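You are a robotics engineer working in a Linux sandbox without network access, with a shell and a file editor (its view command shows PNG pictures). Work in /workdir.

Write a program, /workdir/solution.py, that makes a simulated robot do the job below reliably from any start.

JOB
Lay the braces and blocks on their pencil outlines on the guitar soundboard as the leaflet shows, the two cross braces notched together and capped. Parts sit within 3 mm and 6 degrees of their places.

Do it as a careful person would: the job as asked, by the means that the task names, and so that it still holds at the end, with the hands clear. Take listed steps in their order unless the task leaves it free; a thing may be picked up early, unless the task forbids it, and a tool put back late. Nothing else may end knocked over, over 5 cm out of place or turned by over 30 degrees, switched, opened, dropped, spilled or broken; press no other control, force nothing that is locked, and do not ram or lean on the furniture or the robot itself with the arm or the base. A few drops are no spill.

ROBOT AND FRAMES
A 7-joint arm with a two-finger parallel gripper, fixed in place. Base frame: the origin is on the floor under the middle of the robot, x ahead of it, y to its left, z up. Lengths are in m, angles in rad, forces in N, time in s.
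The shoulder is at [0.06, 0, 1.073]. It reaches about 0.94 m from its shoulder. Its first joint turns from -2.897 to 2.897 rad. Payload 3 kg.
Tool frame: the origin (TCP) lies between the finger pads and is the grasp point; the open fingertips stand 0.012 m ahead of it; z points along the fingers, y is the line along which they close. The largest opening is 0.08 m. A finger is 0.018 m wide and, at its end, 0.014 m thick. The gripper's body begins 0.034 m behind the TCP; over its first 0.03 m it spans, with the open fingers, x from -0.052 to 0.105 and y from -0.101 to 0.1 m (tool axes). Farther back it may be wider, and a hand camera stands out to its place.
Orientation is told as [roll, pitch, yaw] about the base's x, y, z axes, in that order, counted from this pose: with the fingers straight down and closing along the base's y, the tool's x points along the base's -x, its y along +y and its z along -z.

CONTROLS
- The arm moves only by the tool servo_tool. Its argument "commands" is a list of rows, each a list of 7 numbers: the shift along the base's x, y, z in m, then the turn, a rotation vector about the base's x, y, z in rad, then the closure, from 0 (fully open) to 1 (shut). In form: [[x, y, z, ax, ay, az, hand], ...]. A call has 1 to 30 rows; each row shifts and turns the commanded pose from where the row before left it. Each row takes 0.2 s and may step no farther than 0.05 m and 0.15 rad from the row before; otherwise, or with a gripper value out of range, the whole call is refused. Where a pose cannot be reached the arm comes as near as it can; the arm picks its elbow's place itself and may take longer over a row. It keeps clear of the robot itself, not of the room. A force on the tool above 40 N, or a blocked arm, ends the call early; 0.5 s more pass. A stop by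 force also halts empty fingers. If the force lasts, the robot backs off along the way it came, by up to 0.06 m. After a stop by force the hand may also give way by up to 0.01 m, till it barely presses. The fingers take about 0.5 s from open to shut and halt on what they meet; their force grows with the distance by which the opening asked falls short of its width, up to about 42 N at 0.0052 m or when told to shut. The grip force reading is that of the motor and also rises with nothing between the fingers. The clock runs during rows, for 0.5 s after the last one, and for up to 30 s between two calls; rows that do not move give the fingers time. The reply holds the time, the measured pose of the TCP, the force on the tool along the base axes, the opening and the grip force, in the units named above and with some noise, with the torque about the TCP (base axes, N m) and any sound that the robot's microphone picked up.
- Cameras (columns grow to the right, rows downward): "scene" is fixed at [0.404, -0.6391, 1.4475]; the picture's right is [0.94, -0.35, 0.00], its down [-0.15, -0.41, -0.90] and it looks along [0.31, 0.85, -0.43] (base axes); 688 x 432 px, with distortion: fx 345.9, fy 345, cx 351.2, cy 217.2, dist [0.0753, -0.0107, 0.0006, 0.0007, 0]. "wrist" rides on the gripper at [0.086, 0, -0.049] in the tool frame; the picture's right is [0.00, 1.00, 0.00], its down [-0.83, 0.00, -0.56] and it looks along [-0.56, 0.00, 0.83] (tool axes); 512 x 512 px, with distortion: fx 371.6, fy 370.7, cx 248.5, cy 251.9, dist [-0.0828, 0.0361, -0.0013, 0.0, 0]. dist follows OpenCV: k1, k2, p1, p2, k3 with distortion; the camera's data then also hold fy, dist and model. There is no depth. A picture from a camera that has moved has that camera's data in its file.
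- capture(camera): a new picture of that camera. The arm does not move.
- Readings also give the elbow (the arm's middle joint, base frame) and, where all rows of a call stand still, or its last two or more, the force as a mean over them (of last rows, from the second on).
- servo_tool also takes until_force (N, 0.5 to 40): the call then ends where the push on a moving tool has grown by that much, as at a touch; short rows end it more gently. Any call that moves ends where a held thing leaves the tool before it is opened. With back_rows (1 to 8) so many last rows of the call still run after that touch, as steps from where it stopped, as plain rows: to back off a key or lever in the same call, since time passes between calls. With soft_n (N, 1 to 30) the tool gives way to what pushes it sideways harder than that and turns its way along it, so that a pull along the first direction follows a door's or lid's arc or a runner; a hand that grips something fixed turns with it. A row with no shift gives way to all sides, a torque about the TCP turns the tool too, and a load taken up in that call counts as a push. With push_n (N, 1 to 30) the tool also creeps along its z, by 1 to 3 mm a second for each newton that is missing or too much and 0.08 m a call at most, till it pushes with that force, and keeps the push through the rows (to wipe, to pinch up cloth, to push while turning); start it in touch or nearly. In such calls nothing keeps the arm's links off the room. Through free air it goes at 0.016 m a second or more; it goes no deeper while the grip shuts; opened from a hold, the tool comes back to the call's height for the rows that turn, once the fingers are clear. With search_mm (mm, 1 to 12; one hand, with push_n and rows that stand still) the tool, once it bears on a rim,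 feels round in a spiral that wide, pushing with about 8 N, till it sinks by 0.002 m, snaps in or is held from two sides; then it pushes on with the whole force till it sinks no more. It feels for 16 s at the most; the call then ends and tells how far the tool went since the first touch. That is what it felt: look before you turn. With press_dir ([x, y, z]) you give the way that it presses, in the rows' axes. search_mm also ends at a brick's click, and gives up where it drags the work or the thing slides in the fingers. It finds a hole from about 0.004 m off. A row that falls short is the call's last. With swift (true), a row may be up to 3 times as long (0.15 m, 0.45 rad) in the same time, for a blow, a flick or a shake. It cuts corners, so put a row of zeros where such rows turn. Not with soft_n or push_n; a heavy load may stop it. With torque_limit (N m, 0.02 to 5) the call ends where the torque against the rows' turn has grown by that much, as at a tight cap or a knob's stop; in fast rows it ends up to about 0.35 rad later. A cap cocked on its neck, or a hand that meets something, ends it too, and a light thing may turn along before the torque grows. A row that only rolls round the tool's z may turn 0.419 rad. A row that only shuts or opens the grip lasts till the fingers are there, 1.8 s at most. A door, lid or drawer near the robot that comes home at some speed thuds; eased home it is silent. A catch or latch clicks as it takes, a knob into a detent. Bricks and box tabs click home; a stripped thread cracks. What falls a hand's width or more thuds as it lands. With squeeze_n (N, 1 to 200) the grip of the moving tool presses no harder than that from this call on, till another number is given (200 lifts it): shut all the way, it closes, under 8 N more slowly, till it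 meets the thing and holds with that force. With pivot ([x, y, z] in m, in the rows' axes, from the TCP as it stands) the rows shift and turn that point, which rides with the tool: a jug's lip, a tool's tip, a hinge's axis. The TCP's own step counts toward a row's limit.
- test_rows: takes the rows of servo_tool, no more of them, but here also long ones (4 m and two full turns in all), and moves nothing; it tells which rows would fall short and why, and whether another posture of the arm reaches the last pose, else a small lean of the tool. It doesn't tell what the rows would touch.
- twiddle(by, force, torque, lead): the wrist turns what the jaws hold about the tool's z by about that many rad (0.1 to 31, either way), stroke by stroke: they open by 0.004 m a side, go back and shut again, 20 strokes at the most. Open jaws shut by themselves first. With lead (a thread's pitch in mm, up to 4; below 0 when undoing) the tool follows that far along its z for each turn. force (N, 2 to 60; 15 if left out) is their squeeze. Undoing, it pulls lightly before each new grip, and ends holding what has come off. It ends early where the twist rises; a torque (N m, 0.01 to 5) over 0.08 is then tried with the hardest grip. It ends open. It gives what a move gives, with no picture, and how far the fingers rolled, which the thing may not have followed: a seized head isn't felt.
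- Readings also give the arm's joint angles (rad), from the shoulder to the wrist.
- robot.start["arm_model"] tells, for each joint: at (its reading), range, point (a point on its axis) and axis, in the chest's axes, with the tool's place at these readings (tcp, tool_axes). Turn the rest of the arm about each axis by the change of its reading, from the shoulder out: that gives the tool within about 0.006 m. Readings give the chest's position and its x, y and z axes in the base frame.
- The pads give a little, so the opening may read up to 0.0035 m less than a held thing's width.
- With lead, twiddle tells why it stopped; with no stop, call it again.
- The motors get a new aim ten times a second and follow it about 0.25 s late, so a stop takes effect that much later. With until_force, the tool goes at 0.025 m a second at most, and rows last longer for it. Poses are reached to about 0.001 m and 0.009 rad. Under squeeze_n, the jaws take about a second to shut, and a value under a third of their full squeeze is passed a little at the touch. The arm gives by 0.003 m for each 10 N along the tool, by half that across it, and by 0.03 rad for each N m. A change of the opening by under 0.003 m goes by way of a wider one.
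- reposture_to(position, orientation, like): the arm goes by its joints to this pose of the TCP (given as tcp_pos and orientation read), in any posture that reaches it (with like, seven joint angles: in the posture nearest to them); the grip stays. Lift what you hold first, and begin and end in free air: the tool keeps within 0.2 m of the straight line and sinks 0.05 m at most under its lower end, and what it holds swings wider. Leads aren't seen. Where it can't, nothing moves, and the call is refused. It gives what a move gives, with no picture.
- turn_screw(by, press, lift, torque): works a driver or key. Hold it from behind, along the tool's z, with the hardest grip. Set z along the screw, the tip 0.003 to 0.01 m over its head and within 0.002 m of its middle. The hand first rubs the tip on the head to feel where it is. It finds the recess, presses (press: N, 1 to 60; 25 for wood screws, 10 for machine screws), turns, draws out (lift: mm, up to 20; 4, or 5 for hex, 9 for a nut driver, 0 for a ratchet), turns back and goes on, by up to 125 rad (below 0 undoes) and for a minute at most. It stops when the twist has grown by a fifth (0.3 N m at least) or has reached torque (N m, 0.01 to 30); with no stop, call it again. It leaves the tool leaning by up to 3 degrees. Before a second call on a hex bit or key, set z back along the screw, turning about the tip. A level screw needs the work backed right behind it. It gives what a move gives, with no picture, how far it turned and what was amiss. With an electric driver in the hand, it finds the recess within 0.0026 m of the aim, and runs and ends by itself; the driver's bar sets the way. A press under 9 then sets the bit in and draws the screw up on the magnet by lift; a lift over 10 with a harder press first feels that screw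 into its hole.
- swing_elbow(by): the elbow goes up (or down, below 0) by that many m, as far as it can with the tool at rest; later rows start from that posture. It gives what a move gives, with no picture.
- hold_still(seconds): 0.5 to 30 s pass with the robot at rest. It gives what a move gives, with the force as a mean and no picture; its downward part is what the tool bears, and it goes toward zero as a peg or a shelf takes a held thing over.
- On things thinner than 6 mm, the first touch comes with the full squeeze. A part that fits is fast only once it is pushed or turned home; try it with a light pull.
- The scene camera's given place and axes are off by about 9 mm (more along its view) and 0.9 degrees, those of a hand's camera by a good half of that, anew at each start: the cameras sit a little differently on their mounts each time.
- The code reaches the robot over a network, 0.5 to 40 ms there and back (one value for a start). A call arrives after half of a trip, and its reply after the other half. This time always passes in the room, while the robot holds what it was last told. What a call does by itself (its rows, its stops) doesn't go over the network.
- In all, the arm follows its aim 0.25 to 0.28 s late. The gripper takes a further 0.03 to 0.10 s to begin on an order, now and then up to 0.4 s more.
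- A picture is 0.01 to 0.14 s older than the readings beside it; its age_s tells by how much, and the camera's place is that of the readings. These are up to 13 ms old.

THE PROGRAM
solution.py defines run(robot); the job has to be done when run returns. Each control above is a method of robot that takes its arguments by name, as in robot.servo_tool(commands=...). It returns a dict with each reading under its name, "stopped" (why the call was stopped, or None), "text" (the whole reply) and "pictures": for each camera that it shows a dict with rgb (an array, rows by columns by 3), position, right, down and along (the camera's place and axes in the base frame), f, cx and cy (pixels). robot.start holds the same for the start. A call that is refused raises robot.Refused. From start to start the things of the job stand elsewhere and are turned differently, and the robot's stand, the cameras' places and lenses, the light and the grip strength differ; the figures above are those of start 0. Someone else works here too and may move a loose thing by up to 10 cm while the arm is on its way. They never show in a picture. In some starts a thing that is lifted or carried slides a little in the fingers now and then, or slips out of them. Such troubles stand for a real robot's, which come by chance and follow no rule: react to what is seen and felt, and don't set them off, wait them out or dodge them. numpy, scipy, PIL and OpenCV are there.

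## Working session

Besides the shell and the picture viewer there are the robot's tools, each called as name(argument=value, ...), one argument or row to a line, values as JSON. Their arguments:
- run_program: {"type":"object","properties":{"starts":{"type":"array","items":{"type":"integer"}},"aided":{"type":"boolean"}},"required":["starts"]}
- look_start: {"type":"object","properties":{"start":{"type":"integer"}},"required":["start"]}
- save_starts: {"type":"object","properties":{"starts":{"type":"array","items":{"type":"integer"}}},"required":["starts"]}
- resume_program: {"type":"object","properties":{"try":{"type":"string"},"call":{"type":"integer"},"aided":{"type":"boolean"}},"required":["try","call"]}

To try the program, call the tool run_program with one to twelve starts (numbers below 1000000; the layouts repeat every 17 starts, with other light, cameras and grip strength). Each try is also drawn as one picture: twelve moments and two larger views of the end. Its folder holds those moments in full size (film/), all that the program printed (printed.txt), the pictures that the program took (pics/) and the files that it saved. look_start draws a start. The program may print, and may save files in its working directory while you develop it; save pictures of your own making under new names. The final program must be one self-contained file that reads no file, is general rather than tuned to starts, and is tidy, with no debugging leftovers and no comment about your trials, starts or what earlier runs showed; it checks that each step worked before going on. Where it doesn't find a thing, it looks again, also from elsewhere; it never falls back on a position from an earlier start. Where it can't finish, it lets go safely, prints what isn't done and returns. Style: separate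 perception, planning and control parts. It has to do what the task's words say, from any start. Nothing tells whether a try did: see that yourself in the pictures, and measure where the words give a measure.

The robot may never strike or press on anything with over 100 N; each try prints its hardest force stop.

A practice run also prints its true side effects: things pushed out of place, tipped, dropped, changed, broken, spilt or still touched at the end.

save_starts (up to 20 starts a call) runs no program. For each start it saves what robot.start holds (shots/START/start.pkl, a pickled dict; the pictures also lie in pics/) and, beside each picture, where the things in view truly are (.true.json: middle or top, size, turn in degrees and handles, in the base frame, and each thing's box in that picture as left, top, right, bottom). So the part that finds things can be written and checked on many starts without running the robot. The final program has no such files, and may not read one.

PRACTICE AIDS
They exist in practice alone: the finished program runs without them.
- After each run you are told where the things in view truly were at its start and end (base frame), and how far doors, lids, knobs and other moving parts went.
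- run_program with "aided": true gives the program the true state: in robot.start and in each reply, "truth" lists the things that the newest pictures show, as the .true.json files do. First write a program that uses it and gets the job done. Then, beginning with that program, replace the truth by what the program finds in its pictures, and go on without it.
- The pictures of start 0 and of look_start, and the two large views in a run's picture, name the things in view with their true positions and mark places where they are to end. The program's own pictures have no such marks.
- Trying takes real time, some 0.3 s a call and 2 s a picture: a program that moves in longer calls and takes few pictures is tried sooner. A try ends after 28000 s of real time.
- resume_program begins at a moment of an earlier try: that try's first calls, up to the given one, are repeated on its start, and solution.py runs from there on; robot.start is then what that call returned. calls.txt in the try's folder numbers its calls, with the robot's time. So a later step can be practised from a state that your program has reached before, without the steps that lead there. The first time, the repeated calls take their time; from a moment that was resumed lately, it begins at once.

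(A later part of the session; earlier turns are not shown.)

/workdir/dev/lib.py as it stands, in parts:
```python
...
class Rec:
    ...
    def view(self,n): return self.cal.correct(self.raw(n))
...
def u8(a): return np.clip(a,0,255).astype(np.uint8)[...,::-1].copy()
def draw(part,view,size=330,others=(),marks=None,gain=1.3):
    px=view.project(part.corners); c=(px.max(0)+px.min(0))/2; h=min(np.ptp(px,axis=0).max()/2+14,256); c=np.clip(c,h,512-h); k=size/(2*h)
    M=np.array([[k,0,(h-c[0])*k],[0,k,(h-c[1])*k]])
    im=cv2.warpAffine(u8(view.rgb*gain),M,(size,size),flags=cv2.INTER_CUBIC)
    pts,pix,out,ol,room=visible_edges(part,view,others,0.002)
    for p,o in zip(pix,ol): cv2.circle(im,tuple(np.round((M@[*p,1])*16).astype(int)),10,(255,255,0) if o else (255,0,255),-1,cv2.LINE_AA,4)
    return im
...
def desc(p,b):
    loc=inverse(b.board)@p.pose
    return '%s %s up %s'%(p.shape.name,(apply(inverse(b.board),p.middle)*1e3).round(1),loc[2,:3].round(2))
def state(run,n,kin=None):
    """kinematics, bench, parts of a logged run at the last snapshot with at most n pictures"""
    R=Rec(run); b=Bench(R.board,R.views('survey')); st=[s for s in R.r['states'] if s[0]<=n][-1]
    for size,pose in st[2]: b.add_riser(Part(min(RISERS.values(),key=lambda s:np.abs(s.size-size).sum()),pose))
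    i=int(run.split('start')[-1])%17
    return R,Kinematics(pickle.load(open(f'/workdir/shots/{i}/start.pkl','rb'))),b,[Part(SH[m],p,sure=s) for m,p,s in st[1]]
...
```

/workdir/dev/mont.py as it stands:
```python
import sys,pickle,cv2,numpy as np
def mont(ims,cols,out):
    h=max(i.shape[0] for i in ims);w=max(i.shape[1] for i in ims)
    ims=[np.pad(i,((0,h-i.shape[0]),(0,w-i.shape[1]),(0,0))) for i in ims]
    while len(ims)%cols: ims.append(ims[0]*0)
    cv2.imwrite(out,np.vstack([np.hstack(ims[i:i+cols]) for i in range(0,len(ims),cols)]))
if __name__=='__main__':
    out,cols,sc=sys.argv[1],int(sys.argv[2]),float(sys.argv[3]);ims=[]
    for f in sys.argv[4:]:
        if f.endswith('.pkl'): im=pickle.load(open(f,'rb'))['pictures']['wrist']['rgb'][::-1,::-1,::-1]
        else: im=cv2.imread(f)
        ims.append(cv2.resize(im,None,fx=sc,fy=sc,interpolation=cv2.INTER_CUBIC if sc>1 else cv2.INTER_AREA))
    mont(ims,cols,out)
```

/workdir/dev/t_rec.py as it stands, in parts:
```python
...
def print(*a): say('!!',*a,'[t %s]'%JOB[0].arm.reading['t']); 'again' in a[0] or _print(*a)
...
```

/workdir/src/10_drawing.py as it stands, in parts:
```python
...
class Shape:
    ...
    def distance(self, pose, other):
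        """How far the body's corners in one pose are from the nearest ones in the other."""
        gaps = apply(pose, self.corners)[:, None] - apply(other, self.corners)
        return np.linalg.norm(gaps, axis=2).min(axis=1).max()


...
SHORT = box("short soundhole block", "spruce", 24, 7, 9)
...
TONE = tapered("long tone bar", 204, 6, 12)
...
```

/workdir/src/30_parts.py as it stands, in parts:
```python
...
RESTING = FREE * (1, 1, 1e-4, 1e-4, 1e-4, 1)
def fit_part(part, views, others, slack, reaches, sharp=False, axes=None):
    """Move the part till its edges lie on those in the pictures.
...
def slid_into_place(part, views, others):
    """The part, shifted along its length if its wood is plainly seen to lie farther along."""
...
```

run_program(
  starts=[7,1,14],
  aided=true,
)

```text
start 7: the program ran to its end; ended at 1221 s after 870 calls; force stops 0; side effects: none; picture: runs/014_start7/film.png
truly, at the start (base frame, m): rosewood bridge plate middle [0.329, 0.622, 0.762], turned -45.0 degrees; wide flat brace middle [0.286, 0.643, 0.762], turned 45.0 degrees; soundhole strip middle [0.192, 0.55, 0.763], turned 45.0 degrees; soundhole strip middle [0.143, 0.501, 0.763], turned 45.0 degrees; short soundhole block middle [0.344, 0.22, 0.744], turned 74.0 degrees; lower cross brace middle [0.11, 0.723, 0.748], turned 26.0 degrees; upper cross brace middle [0.186, 0.648, 0.759], turned 39.0 degrees; rosewood lap cap middle [0.233, 0.526, 0.762], turned 45.0 degrees; thick upper bar middle [0.798, 0.11, 0.76], turned 45.0 degrees; long tone bar middle [0.769, 0.139, 0.758], turned 45.0 degrees; long tone bar middle [0.569, -0.013, 0.743], turned -39.0 degrees; neck block middle [0.814, 0.006, 0.768], turned 20.0 degrees; tail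 block middle [0.765, -0.041, 0.768], turned -113.0 degrees; finger brace middle [0.747, 0.253, 0.757], turned 45.0 degrees; finger brace middle [0.69, 0.197, 0.757], turned 45.0 degrees; finger brace middle [0.634, 0.14, 0.757], turned 45.0 degrees
truly, at the end (base frame, m): rosewood bridge plate middle [0.329, 0.622, 0.762], turned -45.0 degrees; wide flat brace middle [0.286, 0.643, 0.762], turned 45.0 degrees; soundhole strip middle [0.192, 0.55, 0.763], turned 45.0 degrees; soundhole strip middle [0.143, 0.501, 0.763], turned 45.0 degrees; short soundhole block middle [0.44, 0.388, 0.768], turned 45.0 degrees; lower cross brace middle [0.11, 0.723, 0.748], turned 26.0 degrees; upper cross brace middle [0.186, 0.648, 0.759], turned 39.0 degrees; rosewood lap cap middle [0.233, 0.526, 0.762], turned 45.0 degrees; thick upper bar middle [0.798, 0.11, 0.76], turned 45.0 degrees; long tone bar middle [0.547, 0.296, 0.77], turned 32.0 degrees; long tone bar middle [0.681, -0.017, 0.755], turned -26.0 degrees; neck block middle [0.814, 0.006, 0.768], turned 20.0 degrees; tail block middle [0.765, -0.041, 0.768], turned -113.0 degrees; finger brace middle [0.747, 0.253, 0.757], turned 45.0 degrees; finger brace middle [0.69, 0.197, 0.757], turned 45.0 degrees; finger brace middle [0.634, 0.14, 0.757], turned 45.0 degrees
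Not laid: wide flat brace, bridge plate, soundhole strip, soundhole strip, lower cross brace, upper cross brace, lap cap, thick upper bar, long tone bar, finger brace, finger brace, finger brace, finger brace, neck block, tail block
tries [99, 99, 2, 99, 99, 99, 99, 99, 99, 2, 24, 99, 99, 99, 99, 99, 99] pics 149

start 1: the program ran to its end; ended at 481 s after 298 calls; force stops 0; side effects: none; picture: runs/014_start1/film.png
truly, at the start (base frame, m): rosewood bridge plate middle [0.572, 0.207, 0.762], turned -90.0 degrees; wide flat brace middle [0.557, 0.253, 0.762], turned 0.0 degrees; soundhole strip middle [0.425, 0.253, 0.763], turned 0.0 degrees; soundhole strip middle [0.355, 0.253, 0.763], turned 0.0 degrees; short soundhole block middle [0.301, -0.049, 0.744], turned -129.0 degrees; lower cross brace middle [0.508, 0.403, 0.748], turned -179.0 degrees; upper cross brace middle [0.605, 0.35, 0.759], turned -11.0 degrees; rosewood lap cap middle [0.437, 0.207, 0.762], turned 0.0 degrees; thick upper bar middle [0.542, -0.487, 0.76], turned 0.0 degrees; long tone bar middle [0.542, -0.445, 0.758], turned 0.0 degrees; long tone bar middle [0.309, -0.209, 0.746], turned 90.0 degrees; neck block middle [0.35, -0.458, 0.78], turned 89.0 degrees; tail block middle [0.703, -0.386, 0.768], turned -65.0 degrees; finger brace middle [0.607, -0.349, 0.757], turned 0.0 degrees; finger brace middle [0.527, -0.349, 0.757], turned 0.0 degrees; finger brace middle [0.447, -0.349, 0.757], turned 0.0 degrees
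truly, at the end (base frame, m): rosewood bridge plate middle [0.572, 0.207, 0.762], turned -90.0 degrees; wide flat brace middle [0.557, 0.253, 0.762], turned 0.0 degrees; soundhole strip middle [0.425, 0.253, 0.763], turned 0.0 degrees; soundhole strip middle [0.355, 0.253, 0.763], turned 0.0 degrees; short soundhole block middle [0.484, -0.036, 0.768], turned 180.0 degrees; lower cross brace middle [0.508, 0.403, 0.748], turned -179.0 degrees; upper cross brace middle [0.605, 0.35, 0.759], turned -11.0 degrees; rosewood lap cap middle [0.437, 0.207, 0.762], turned 0.0 degrees; thick upper bar middle [0.542, -0.487, 0.76], turned 0.0 degrees; long tone bar middle [0.542, -0.445, 0.758], turned 0.0 degrees; long tone bar middle [0.309, -0.209, 0.746], turned 90.0 degrees; neck block middle [0.35, -0.458, 0.78], turned 89.0 degrees; tail block middle [0.703, -0.386, 0.768], turned -65.0 degrees; finger brace middle [0.607, -0.349, 0.757], turned 0.0 degrees; finger brace middle [0.527, -0.349, 0.757], turned 0.0 degrees; finger brace middle [0.447, -0.349, 0.757], turned 0.0 degrees
Not laid: wide flat brace, bridge plate, soundhole strip, soundhole strip, lower cross brace, upper cross brace, lap cap, thick upper bar, long tone bar, long tone bar, finger brace, finger brace, finger brace, finger brace, neck block, tail block
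tries [99, 99, 4, 99, 99, 99, 99, 99, 99, 24, 24, 99, 99, 99, 99, 99, 99] pics 72

start 14: the program ran to its end; ended at 333 s after 247 calls; force stops 0; side effects: none; picture: runs/014_start14/film.png
truly, at the start (base frame, m): rosewood bridge plate middle [0.251, 0.535, 0.762], turned -46.0 degrees; wide flat brace middle [0.208, 0.558, 0.762], turned 44.0 degrees; soundhole strip middle [0.113, 0.466, 0.763], turned 44.0 degrees; soundhole strip middle [0.063, 0.417, 0.763], turned 44.0 degrees; short soundhole block middle [0.169, 0.25, 0.744], turned -123.0 degrees; lower cross brace middle [0.092, 0.577, 0.759], turned 44.0 degrees; upper cross brace middle [0.123, 0.545, 0.759], turned 44.0 degrees; rosewood lap cap middle [0.154, 0.441, 0.762], turned 44.0 degrees; thick upper bar middle [0.728, 0.039, 0.76], turned 45.0 degrees; long tone bar middle [0.698, 0.069, 0.758], turned 45.0 degrees; long tone bar middle [0.772, 0.19, 0.757], turned -126.0 degrees; neck block middle [0.745, -0.078, 0.768], turned 15.0 degrees; tail block middle [0.346, 0.075, 0.768], turned -124.0 degrees; finger brace middle [0.676, 0.182, 0.757], turned 45.0 degrees; finger brace middle [0.619, 0.126, 0.757], turned 45.0 degrees; finger brace middle [0.563, 0.069, 0.757], turned 45.0 degrees
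truly, at the end (base frame, m): rosewood bridge plate middle [0.251, 0.535, 0.762], turned -46.0 degrees; wide flat brace middle [0.208, 0.558, 0.762], turned 44.0 degrees; soundhole strip middle [0.113, 0.466, 0.763], turned 44.0 degrees; soundhole strip middle [0.063, 0.417, 0.763], turned 44.0 degrees; short soundhole block middle [0.369, 0.317, 0.768], turned -135.0 degrees; lower cross brace middle [0.092, 0.577, 0.759], turned 44.0 degrees; upper cross brace middle [0.123, 0.545, 0.759], turned 44.0 degrees; rosewood lap cap middle [0.154, 0.441, 0.762], turned 44.0 degrees; thick upper bar middle [0.728, 0.039, 0.76], turned 45.0 degrees; long tone bar middle [0.476, 0.226, 0.77], turned 32.0 degrees; long tone bar middle [0.48, 0.183, 0.77], turned -150.0 degrees; neck block middle [0.745, -0.078, 0.768], turned 15.0 degrees; tail block middle [0.346, 0.075, 0.768], turned -124.0 degrees; finger brace middle [0.676, 0.182, 0.757], turned 45.0 degrees; finger brace middle [0.619, 0.126, 0.757], turned 45.0 degrees; finger brace middle [0.563, 0.069, 0.757], turned 45.0 degrees
Not laid: wide flat brace, bridge plate, soundhole strip, soundhole strip, lower cross brace, upper cross brace, lap cap, thick upper bar, finger brace, finger brace, finger brace, finger brace, neck block, tail block
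tries [99, 99, 2, 99, 99, 99, 99, 99, 99, 2, 2, 99, 99, 99, 99, 99, 99] pics 55
```

```bash
cd /workdir; cat runs/014_start7/log.txt | cut -c1-200; echo; cat runs/014_start1/log.txt | cut -c1-200
```

```text
survey 17 parts
PLACE 2 short soundhole block
  examined short soundhole block [-186.1  -26.3  -19.5] yaw -150.3 tilt 0.0 fit 0.51 err [ 0.3 -0.2  0.8] 0 t 127.5 pic 28
  take short soundhole block [-0.   0.  13.3] lean 0/0 open 0.019 cost 0.1 to [ 0. 26.  0.]
   feel False [-0.51  0.98  0.31] [ 0.   -0.    0.04] [-0.3, -0.6, -0.5]
   feel False [-0.21  0.38  0.31] [ 0.   -0.    0.04] [0.7, -0.3, 0.4]
  held w 6.1 f 25.2 [ 0.2  0.  13.1]
    in hand hover short soundhole block [0.  0.4 0.3] tilt 1 w 6.1
   feel False [ 0.69  0.53 -0.7 ] [-0.    0.    0.08] [0.5, -0.1, -0.3]
   feel True [-0.31 -1.27  5.5 ] [-0.    0.    0.08] [0.1, 0.5, 0.1]
   feel True [0.19 0.13 5.7 ] [-0.08  0.08  0.08] [0.6, -0.1, 0.1]
PLACE 2 short soundhole block
  examined short soundhole block [ 0.1 25.4  4.5] yaw -179.9 tilt 0.0 fit 0.62 err [-0.2 -0.1  0.8] 0 t 173.9 pic 33
PLACE 9 long tone bar
  examined long tone bar [  57.8 -382.7   -6. ] yaw 179.9 tilt 0.0 fit 0.69 err [-0.3  0.5  0.3] 0 t 192.1 pic 36
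  take long tone bar [-0.   0.  13.9] lean 0/0 open 0.018 cost 0.1 to [  11. -115.    0.]
   feel False [-0.71  0.14 -0.89] [-0.28 -0.12  0.24] [0.6, 0.7, 0.0]
   feel False [ 0.09 -0.06 -0.39] [ 0.16 -0.    0.07] [0.2, -0.1, 0.3]
  held w 5.6 f 18.4 [ 0.2 -0.  13.5]
    in hand hover long tone bar [ 0.  -0.2  0.3] tilt 0 w 5.6
   feel False [-0.09  1.26  0.9 ] [ 0.13  0.01 -0.28] [-0.4, -0.4, -0.5]
   feel True [0.31 0.16 5.5 ] [ 0.13  0.01 -0.28] [-0.2, 0.7, 0.7]
PLACE 9 long tone bar
  examined long tone bar [  11.6 -115.2    6. ] yaw 167.4 tilt 0.0 fit 0.61 err [0.2 0.3 0.3] 0 t 241.3 pic 41
PLACE 10 long tone bar
  examined long tone bar [-191.3 -349.6  -21. ] yaw 95.6 tilt 90.0 fit 0.59 err [-0.1  0.1  0.3] 90 t 257.5 pic 44
  take long tone bar [ -0.  -11.2   6. ] lean 0/0 open 0.024 cost 0.8 to [-126. -436.   -9.]
   feel False [-0.55 -1.15 -1.09] [-0.13  0.48  0.17] [1.0, -0.2, 0.3]
   feel False [0.55 0.15 0.21] [ 0.06 -0.2   0.12] [0.2, -0.1, 0.2]
  held w 11.4 f 17.4 [ 0.5  6.  11.2]
    in hand hover long tone bar [-0.1 -0.6 -0.3] tilt 90 w 11.4
   feel False [0.87 0.11 0.5 ] [0.04 0.2  0.01] [-0.5, -0.4, -1.2]
   feel True [-0.43  0.41  5.7 ] [-0.12 -0.12  0.01] [0.1, 0.0, -0.5]
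PLACE 10 long tone bar
  examined long tone bar [-132.  -435.4   -9. ] yaw 89.8 tilt 90.0 fit 0.65 err [-0.5  0.2  0.3] 90 t 303.3 pic 49
  ROLL long tone bar [-132.  -435.4   -9. ] yaw 89.8 tilt 90.0
   feel False [0.39 0.25 0.27] [-0.08  0.08 -0.21] [-0.1, -0.7, 0.8]
   feel False [ 0.09  0.95 -1.27] [-0.04  0.04 -0.21] [-0.1, -0.2, 1.8]
PLACE 10 long tone bar
  examined long tone bar [-125.5 -434.6   -9. ] yaw 95.1 tilt 90.0 fit 0.64 err [0.5 0.4 0.3] 90 t 337.6 pic 53
  ROLL long tone bar [-125.5 -434.6   -9. ] yaw 95.1 tilt 90.0
   feel False [ 0.76  0.73 -0.23] [0.07 0.17 0.11] [1.1, 0.3, -1.1]
   feel False [0.36 0.73 1.43] [0.02 0.29 0.17] [1.4, 0.0, -0.1]
PLACE 10 long tone bar
  examined long tone bar [-119.4 -433.7   -9. ] yaw 100.0 tilt 90.0 fit 0.63 err [0.2 0.3 0.3] 90 t 375.5 pic 57
  ROLL long tone bar [-119.4 -433.7   -9. ] yaw 100.0 tilt 90.0
   feel False [-0.23  0.55  0.37] [-0.21  0.01 -0.18] [0.4, 0.3, -0.2]
   feel False [ 0.47 -0.35 -1.57] [-0.21  0.01 -0.18] [0.7, -0.1, 0.7]
PLACE 10 long tone bar
  examined long tone bar [-114.  -432.1   -9. ] yaw 103.2 tilt 90.0 fit 0.60 err [-0.1  0.3  0.3] 90 t 413.4 pic 61
  take long tone bar [ -0.  -11.2   6. ] lean 0/0 open 0.024 cost 0.7 to [-126. -436.   -9.]
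   feel False [ 0.8  -0.37 -1.29] [-0.   -0.    0.06] [-0.1, 0.8, 0.0]
   feel False [ 0.1   0.23 -0.99] [-0.06 -0.1   0.06] [-0.2, -0.6, 0.2]
  held w 11.4 f 18.9 [-0.   6.  10.1]
    in hand hover long tone bar [-0.2  0.7  0.5] tilt 90 w 11.4
   feel False [-0.28 -0.44 -0.2 ] [ 0.2  -0.04 -0.22] [0.9, -0.3, 0.2]
   feel True [-0.28 -0.24  6.1 ] [ 0.2  -0.04 -0.22] [0.1, 0.2, 0.5]
PLACE 10 long tone bar
  examined long tone bar [-132.3 -436.    -9. ] yaw 89.7 tilt 90.0 fit 0.58 err [-0.3  0.6  0.3] 90 t 456.5 pic 66
  ROLL long tone bar [-132.3 -436.    -9. ] yaw 89.7 tilt 90.0
   feel False [0.81 0.32 0.17] [-0.28 -0.04  0.01] [0.5, 0.1, 0.7]
   feel False [0.51 0.82 0.93] [-0.28 -0.04  0.01] [0.0, -0.6, 0.0]
PLACE 10 long tone bar
  examined long tone bar [-125.8 -434.9   -9. ] yaw 94.0 tilt 90.0 fit 0.66 err [0.5 0.9 0.3] 90 t 495.3 pic 70
  ROLL long tone bar [-125.8 -434.9   -9. ] yaw 94.0 tilt 90.0
   feel False [ 1.44  0.81 -1.33] [-0.17  0.15  0.02] [-0.1, 0.5, -0.5]
   feel False [ 0.04  1.01 -0.77] [ 0.2  -0.03  0.02] [0.9, -1.3, 0.5]
PLACE 10 long tone bar
  examined long tone bar [-120.6 -434.    -9. ] yaw 98.6 tilt 90.0 fit 0.63 err [-0.4  0.3  0.3] 90 t 534.1 pic 74
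  ROLL long tone bar [-120.6 -434.    -9. ] yaw 98.6 tilt 90.0
   feel False [ 0.88 -0.69  0.67] [-0.08 -0.01  0.05] [-0.6, -0.2, -0.1]
   feel False [-0.12 -0.99 -0.77] [-0.08 -0.01  0.05] [-0.1, 0.9, 0.1]
PLACE 10 long tone bar
  examined long tone bar [-115.6 -432.8   -9. ] yaw 103.3 tilt 90.0 fit 0.63 err [0.2 0.6 0.3] 90 t 570.9 pic 78
  take long tone bar [ -0.  -11.2   6. ] lean 0/0 open 0.024 cost 0.7 to [-126. -436.   -9.]
   feel False [-0.84 -0.03 -1.39] [ 0.15 -0.09  0.05] [-0.3, 0.0, 0.2]
   feel False [ 0.36  0.37 -0.49] [0.21 0.01 0.04] [-0.6, 0.6, -1.1]
  held w 10.9 f 19.0 [-0.2  6.  10.9]
    in hand hover long tone bar [-0.6  0.2 -0.1] tilt 90 w 10.9
   feel False [ 0.55 -0.37  0.4 ] [ 0.08  0.08 -0.22] [-0.6, -0.1, -1.3]
   feel True [-0.35 -0.17  5.8 ] [ 0.08  0.08 -0.22] [0.0, 0.2, 0.1]
PLACE 10 long tone bar
  examined long tone bar [-132.4 -435.8   -9. ] yaw 90.0 tilt 90.0 fit 0.67 err [0.5 0.7 0.3] 90 t 615.0 pic 83
  ROLL long tone bar [-132.4 -435.8   -9. ] yaw 90.0 tilt 90.0
   feel False [-0.24  0.85  0.97] [-0.08 -0.16  0.05] [-0.2, -0.1, 0.0]
   feel False [-0.14  0.35  0.73] [-0.04 -0.12  0.05] [0.2, 0.5, -0.3]
PLACE 10 long tone bar
  examined long tone bar [-127.6 -435.1   -9. ] yaw 95.2 tilt 90.0 fit 0.67 err [0.3 0.5 0.3] 90 t 654.1 pic 87
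  ROLL long tone bar [-127.6 -435.1   -9. ] yaw 95.2 tilt 90.0
   feel False [ 0.67 -0.07  0.37] [-0.24 -0.02  0.09] [-0.2, -0.4, 0.5]
   feel False [ 0.37  0.43 -0.77] [-0.2  -0.06  0.03] [0.3, 0.0, -0.6]
PLACE 10 long tone bar
  examined long tone bar [-121.3 -434.6   -9. ] yaw 99.1 tilt 90.0 fit 0.60 err [0.5 0.4 0.3] 90 t 691.9 pic 91
  ROLL long tone bar [-121.3 -434.6   -9. ] yaw 99.1 tilt 90.0
   feel False [-0.49  0.08 -0.23] [-0.16 -0.03 -0.01] [0.4, -0.2, -0.9]
   feel False [ 0.11  0.28 -0.17] [-0.21  0.01 -0.01] [-0.2, -0.1, -0.1]
PLACE 10 long tone bar
  examined long tone bar [-115.8 -433.5   -9. ] yaw 104.4 tilt 90.0 fit 0.64 err [ 0.6 -0.   0.3] 90 t 727.3 pic 95
  take long tone bar [ -0.  -11.2   6. ] lean 0/0 open 0.024 cost 0.7 to [-126. -436.   -9.]
   feel False [-0.29  1.25 -0.19] [-0.03 -0.05 -0.03] [0.3, 0.5, -0.4]
   feel False [ 0.11 -0.75 -0.29] [ 0.07 -0.11 -0.03] [0.0, 0.5, -0.4]
  held w 11.4 f 18.2 [ 0.6  6.  10.1]
    in hand hover long tone bar [ 0.1 -0.4 -0.3] tilt 90 w 11.4
   feel False [ 0.89 -0.91  0.1 ] [ 0.2   0.04 -0.1 ] [0.5, 0.6, -0.1]
   feel True [-0.31 -0.81  5.4 ] [ 0.24  0.08 -0.1 ] [0.3, -0.2, 0.1]
   feel True [0.19 1.09 5.3 ] [-0.45 -0.04  0.41] [0.2, 0.4, 0.8]
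   feel True [ 0.49 -0.41  5.3 ] [ 0.2   0.2  -0.16] [0.0, 0.9, 0.5]
PLACE 10 long tone bar
  examined long tone bar [-132.3 -436.4   -9. ] yaw 89.6 tilt 90.0 fit 0.64 err [-0.1  0.3  0.3] 90 t 776.0 pic 100
  ROLL long tone bar [-132.3 -436.4   -9. ] yaw 89.6 tilt 90.0
   feel False [-1.13 -2.11 -0.73] [ 0.08 -0.08  0.1 ] [-0.5, 0.0, 0.4]
   feel False [-0.33 -0.81 -0.47] [ 0.12 -0.12  0.04] [0.2, 0.5, 0.1]
PLACE 10 long tone bar
  examined long tone bar [-126.6 -435.    -9. ] yaw 96.7 tilt 90.0 fit 0.71 err [0.  0.3 0.3] 90 t 815.9 pic 104
  ROLL long tone bar [-126.6 -435.    -9. ] yaw 96.7 tilt 90.0
   feel False [-0.18  1.32  0.37] [-0.12 -0.05 -0.18] [0.0, 0.8, 0.0]
   feel False [-0.28  0.02  0.33] [-0.08 -0.01  0.34] [0.3, 0.0, 0.1]
PLACE 10 long tone bar
  examined long tone bar [-120.6 -434.1   -9. ] yaw 99.7 tilt 90.0 fit 0.64 err [-0.4  0.2  0.3] 90 t 851.8 pic 108
  ROLL long tone bar [-120.6 -434.1   -9. ] yaw 99.7 tilt 90.0
   feel False [ 0.73 -0.37  0.47] [-0.05 -0.17 -0.05] [0.0, -0.6, 0.1]
   feel False [ 0.23  0.83 -0.67] [ 0.12  0.27 -0.05] [0.3, 0.5, 0.0]
PLACE 10 long tone bar
  examined long tone bar [-114.9 -432.7   -9. ] yaw 104.0 tilt 90.0 fit 0.61 err [-0.3  0.2  0.3] 90 t 893.5 pic 112
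  take long tone bar [ -0.  -11.2   6. ] lean 0/0 open 0.024 cost 0.7 to [-126. -436.   -9.]
   feel False [ 0.69  0.61 -0.29] [0.   0.   0.08] [-0.2, -0.3, -0.1]
   feel False [0.39 0.11 0.01] [0.   0.   0.08] [-0.2, -0.5, 0.2]
  held w 11.2 f 18.6 [ 0.3  6.  11.2]
    in hand hover long tone bar [-0.6  0.3  0.7] tilt 90 w 11.2
   feel False [0.09 0.59 0.5 ] [-0.24  0.08 -0.1 ] [-1.1, 0.3, 0.4]
   feel True [-0.41  0.29  5.9 ] [-0.16  0.   -0.1 ] [0.4, -0.5, 0.3]
PLACE 10 long tone bar
  examined long tone bar [-132.1 -435.9   -9. ] yaw 89.8 tilt 90.0 fit 0.67 err [-0.2  0.8  0.3] 90 t 937.5 pic 117
  ROLL long tone bar [-132.1 -435.9   -9. ] yaw 89.8 tilt 90.0
   feel False [ 0.75  0.11 -0.73] [-0.04 -0.12  0.09] [-0.3, 0.1, 0.5]
   feel False [0.55 0.31 0.83] [-0.04 -0.12  0.09] [0.5, -0.7, -0.7]
PLACE 10 long tone bar
  examined long tone bar [-125.3 -436.    -9. ] yaw 94.6 tilt 90.0 fit 0.68 err [0.6 0.6 0.3] 90 t 974.6 pic 121
  ROLL long tone bar [-125.3 -436.    -9. ] yaw 94.6 tilt 90.0
   feel False [0.57 0.01 0.17] [ 0.04 -0.04 -0.39] [-0.5, 0.0, -0.3]
   feel False [ 1.47 -0.29  0.33] [ 0.04 -0.04 -0.39] [-0.1, 0.6, -0.5]
PLACE 10 long tone bar
  examined long tone bar [-119.9 -434.6   -9. ] yaw 99.3 tilt 90.0 fit 0.64 err [-0.5  0.3  0.3] 90 t 1011.8 pic 125
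  ROLL long tone bar [-119.9 -434.6   -9. ] yaw 99.3 tilt 90.0
   feel False [-0.54  0.66  0.27] [-0.25  0.04 -0.09] [-0.6, 0.7, 0.5]
   feel False [ 1.26 -1.34  1.03] [ 0.19 -0.13 -0.09] [0.2, -0.9, -1.2]
PLACE 10 long tone bar
  examined long tone bar [-113.2 -433.5   -9. ] yaw 103.5 tilt 90.0 fit 0.61 err [0.4 0.8 0.3] 90 t 1051.7 pic 129
  take long tone bar [ -0.  -11.2   6. ] lean 0/0 open 0.024 cost 0.7 to [-126. -436.   -9.]
   feel False [ 0.98 -1.23 -0.99] [-0.02 -0.26  0.16] [1.2, 0.1, 0.5]
   feel False [-0.22  0.07 -0.09] [ 0.06  0.1  -0.12] [1.0, -0.7, 0.0]
  held w 11.0 f 18.9 [-0.2  6.  11.2]
    in hand hover long tone bar [ 0.1 -0.3  0.5] tilt 90 w 11.0
   feel False [ 0.34 -0.37  0.8 ] [ 0.   -0.16  0.18] [0.5, 0.5, -0.2]
   feel True [-0.36 -0.07  5.9 ] [ 0.    0.   -0.28] [0.0, -0.5, 1.0]
PLACE 10 long tone bar
  examined long tone bar [-132.2 -435.8   -9. ] yaw 89.7 tilt 90.0 fit 0.67 err [0.6 0.8 0.3] 90 t 1096.4 pic 134
  ROLL long tone bar [-132.2 -435.8   -9. ] yaw 89.7 tilt 90.0
   feel False [-0.01  0.33  0.57] [-0.08  0.24  0.2 ] [0.1, -0.5, 0.6]
   feel False [ 0.39  0.13 -1.17] [0.   0.32 0.2 ] [-0.2, 0.2, -0.7]
PLACE 10 long tone bar
  examined long tone bar [-125.7 -435.2   -9. ] yaw 95.3 tilt 90.0 fit 0.59 err [0.8 0.8 0.3] 90 t 1133.1 pic 138
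  ROLL long tone bar [-125.7 -435.2   -9. ] yaw 95.3 tilt 90.0
   feel False [0.03 0.47 1.47] [-0.04  0.04  0.09] [0.1, 0.6, -0.1]
   feel False [-0.47 -0.63 -0.07] [-0.04  0.04  0.09] [1.0, -0.3, 0.1]
PLACE 10 long tone bar
  examined long tone bar [-120.  -433.6   -9. ] yaw 99.4 tilt 90.0 fit 0.60 err [-0.3 -0.   0.3] 90 t 1170.6 pic 142
  ROLL long tone bar [-120.  -433.6   -9. ] yaw 99.4 tilt 90.0
   feel False [-0.4   0.44  0.27] [ 0.05 -0.03 -0.21] [0.0, -0.6, -0.3]
   feel False [-0.4   0.14 -0.57] [ 0.11  0.06 -0.21] [0.6, 0.2, -0.8]
review changed []
!! Not laid: wide flat brace, bridge plate, soundhole strip, soundhole strip, lower cross brace, upper cross brace, lap cap, thick upper bar, long tone bar, finger brace, finger brace, finger brace, f

survey 17 parts
PLACE 2 short soundhole block
  examined short soundhole block [-183.7   12.7  -19.5] yaw 52.0 tilt 0.0 fit 0.58 err [ 0.3 -0.   1. ] 0 t 133.2 pic 28
  take short soundhole block [ 2.1 -0.  14.8] lean 10/10 open 0.014 cost 7.6 to [-118.  382.  -12.]
   feel False [0.42 0.77 0.18] [ 0.25 -0.2  -0.08] [-0.2, 0.0, -1.2]
   feel True [-0.18 -0.33  0.68] [-0.23  0.03 -0.06] [0.3, 0.1, 0.4]
  held w 6.2 f 20.1 [-0.7  0.  15.6]
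    in hand hover short soundhole block [ 1.4 -0.4  0.9] tilt 1 w 6.2
   feel False [ 0.35 -0.33  1.  ] [0.39 0.   0.27] [-0.1, -0.8, -0.1]
   feel True [0.25 0.07 5.8 ] [-0.28 -0.17  0.17] [0.1, -0.3, 0.4]
PLACE 2 short soundhole block
  examined short soundhole block [-118.9  382.4   -7.5] yaw 1.2 tilt 0.0 fit 0.63 err [-0.1 -0.5  1. ] 0 t 199.6 pic 33
  take short soundhole block [ 0.   0.  13.3] lean 0/0 open 0.019 cost 0.2 to [ 0. 26.  0.]
!! Trying again: the short soundhole block has been moved. [t 207.1]
PLACE 2 short soundhole block
  examined short soundhole block [-119.   382.3   -7.5] yaw 0.9 tilt 0.0 fit 0.56 err [-0.3 -0.6  1. ] 0 t 225.8 pic 37
  take short soundhole block [ 0.   0.  13.3] lean 0/0 open 0.019 cost 0.2 to [ 0. 26.  0.]
   feel False [0.08 1.1  0.94] [ 0.06 -0.11  0.1 ] [-0.1, -0.4, 0.3]
   feel False [-0.12  0.5  -0.76] [-0.29  0.23  0.1 ] [0.6, 0.6, -0.5]
  held w 6.5 f 18.0 [ 0.1 -0.  12.7]
    in hand hover short soundhole block [ 1.2 -0.6 -0.1] tilt 1 w 6.5
   feel False [ 0.46 -0.3   0.7 ] [-0.   -0.11 -0.11] [0.6, 0.3, -0.3]
   feel True [-0.24  0.3   5.5 ] [-0.   -0.11  0.  ] [-0.3, -0.7, 0.4]
PLACE 2 short soundhole block
  examined short soundhole block [-0.7 26.1  4.5] yaw 0.5 tilt 0.0 fit 0.52 err [0.3 0.  1. ] 0 t 276.4 pic 42
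PLACE 9 long tone bar
  examined long tone bar [-175.6 -147.6  -18. ] yaw 90.3 tilt 0.0 fit 0.51 err [ 0.1 -0.3  0.5] 0 t 290.1 pic 45
!! Trying again: there is no way to hold the long tone bar. [t 290.1]
PLACE 9 long tone bar
  examined long tone bar [-175.6 -147.8  -18. ] yaw 90.4 tilt 0.0 fit 0.52 err [ 0.1 -0.6  0.5] 0 t 313.6 pic 48
!! Trying again: there is no way to hold the long tone bar. [t 313.6]
PLACE 9 long tone bar
  examined long tone bar [-175.5 -147.8  -18. ] yaw 90.4 tilt 0.0 fit 0.56 err [ 0.2 -0.6  0.5] 0 t 336.5 pic 51
!! Trying again: there is no way to hold the long tone bar. [t 336.5]
PLACE 9 long tone bar
  examined long tone bar [-175.6 -147.5  -18. ] yaw 90.3 tilt 0.0 fit 0.56 err [ 0.1 -0.2  0.5] 0 t 357.5 pic 54
!! Trying again: there is no way to hold the long tone bar. [t 357.5]
PLACE 10 long tone bar
  examined long tone bar [-175.7 -147.7  -18. ] yaw 90.3 tilt 0.0 fit 0.55 err [-0.  -0.5  0.5] 0 t 378.6 pic 57
!! Trying again: there is no way to hold the long tone bar. [t 378.6]
PLACE 10 long tone bar
  examined long tone bar [-175.5 -147.8  -18. ] yaw 90.3 tilt 0.0 fit 0.57 err [ 0.2 -0.5  0.5] 0 t 402.0 pic 60
!! Trying again: there is no way to hold the long tone bar. [t 402.0]
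PLACE 10 long tone bar
  examined long tone bar [-175.6 -147.5  -18. ] yaw 90.3 tilt 0.0 fit 0.52 err [ 0.1 -0.2  0.5] 0 t 425.3 pic 63
!! Trying again: there is no way to hold the long tone bar. [t 425.3]
PLACE 10 long tone bar
  examined long tone bar [-175.8 -147.5  -18. ] yaw 90.3 tilt 0.0 fit 0.54 err [-0.1 -0.2  0.5] 0 t 449.0 pic 66
!! Trying again: there is no way to hold the long tone bar. [t 449.0]
review changed []
!! Not laid: wide flat brace, bridge plate, soundhole strip, soundhole strip, lower cross brace, upper cross brace, lap cap, thick upper bar, long tone bar, long tone bar, finger brace, finger brace, 
```

```bash
cd /workdir && cat > /tmp/a.py <<'EOF'
exec(open('/workdir/dev/lib.py').read())
R,kin,b,parts=state('runs/014_start1',33)
p=[q for q in parts if q.shape is SHORT][0]
print(R.tags[30:39])
ims=[]
for n in (33,37):
    v=R.view(n); others=[q for q in parts if q is not p]+b.risers
    c=fit_part(p,[v],others,RESTING*0.1,(10,6,4)); s=slid_into_place(c,[v],others)
    print(n,c.fit,p.shape.distance(c.pose,p.pose),p.shape.distance(s.pose,p.pose))
    ims+= [cv2.resize(u8(v.rgb),(400,400)),draw(p,v,400)]
cv2.imwrite('v/a.png',np.hstack(ims))
for n in (42,43,44): pass
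tone=[q for q in parts if q.shape is TONE]
print([desc(q,b) for q in tone]); print([ (m[:2,3]*1e3).round() for m in b.mats])
EOF
python3 /tmp/a.py; cat dev/edit.py
```

```text
['close30', 'close30', 'close30', 'take33', 'close34', 'close34', 'close34', 'take37', 'take37']
33 0.5827549282958868 0.000988228996576779 0.005100749996411792
37 0.683295807299546 0.0004883849049724545 0.0004883849049724545
['long tone bar [-175.5 -147.1  -18. ] up [0. 0. 1.]', 'long tone bar [  58.  -382.3   -6. ] up [ 0. -0.  1.]']
[array([   2., -352.]), array([  2., 338.])]
def sub(f,a,b,n=1):
    s=open(f).read(); assert s.count(a)>=1,(f,a); open(f,'w').write(s.replace(a,b) if n==0 else s.replace(a,b,n))
def between(f,a,z,new):
    s=open(f).read(); i=s.index(a); j=s.index(z,i) if z else len(s); open(f,'w').write(s[:i]+new+s[j:])
```

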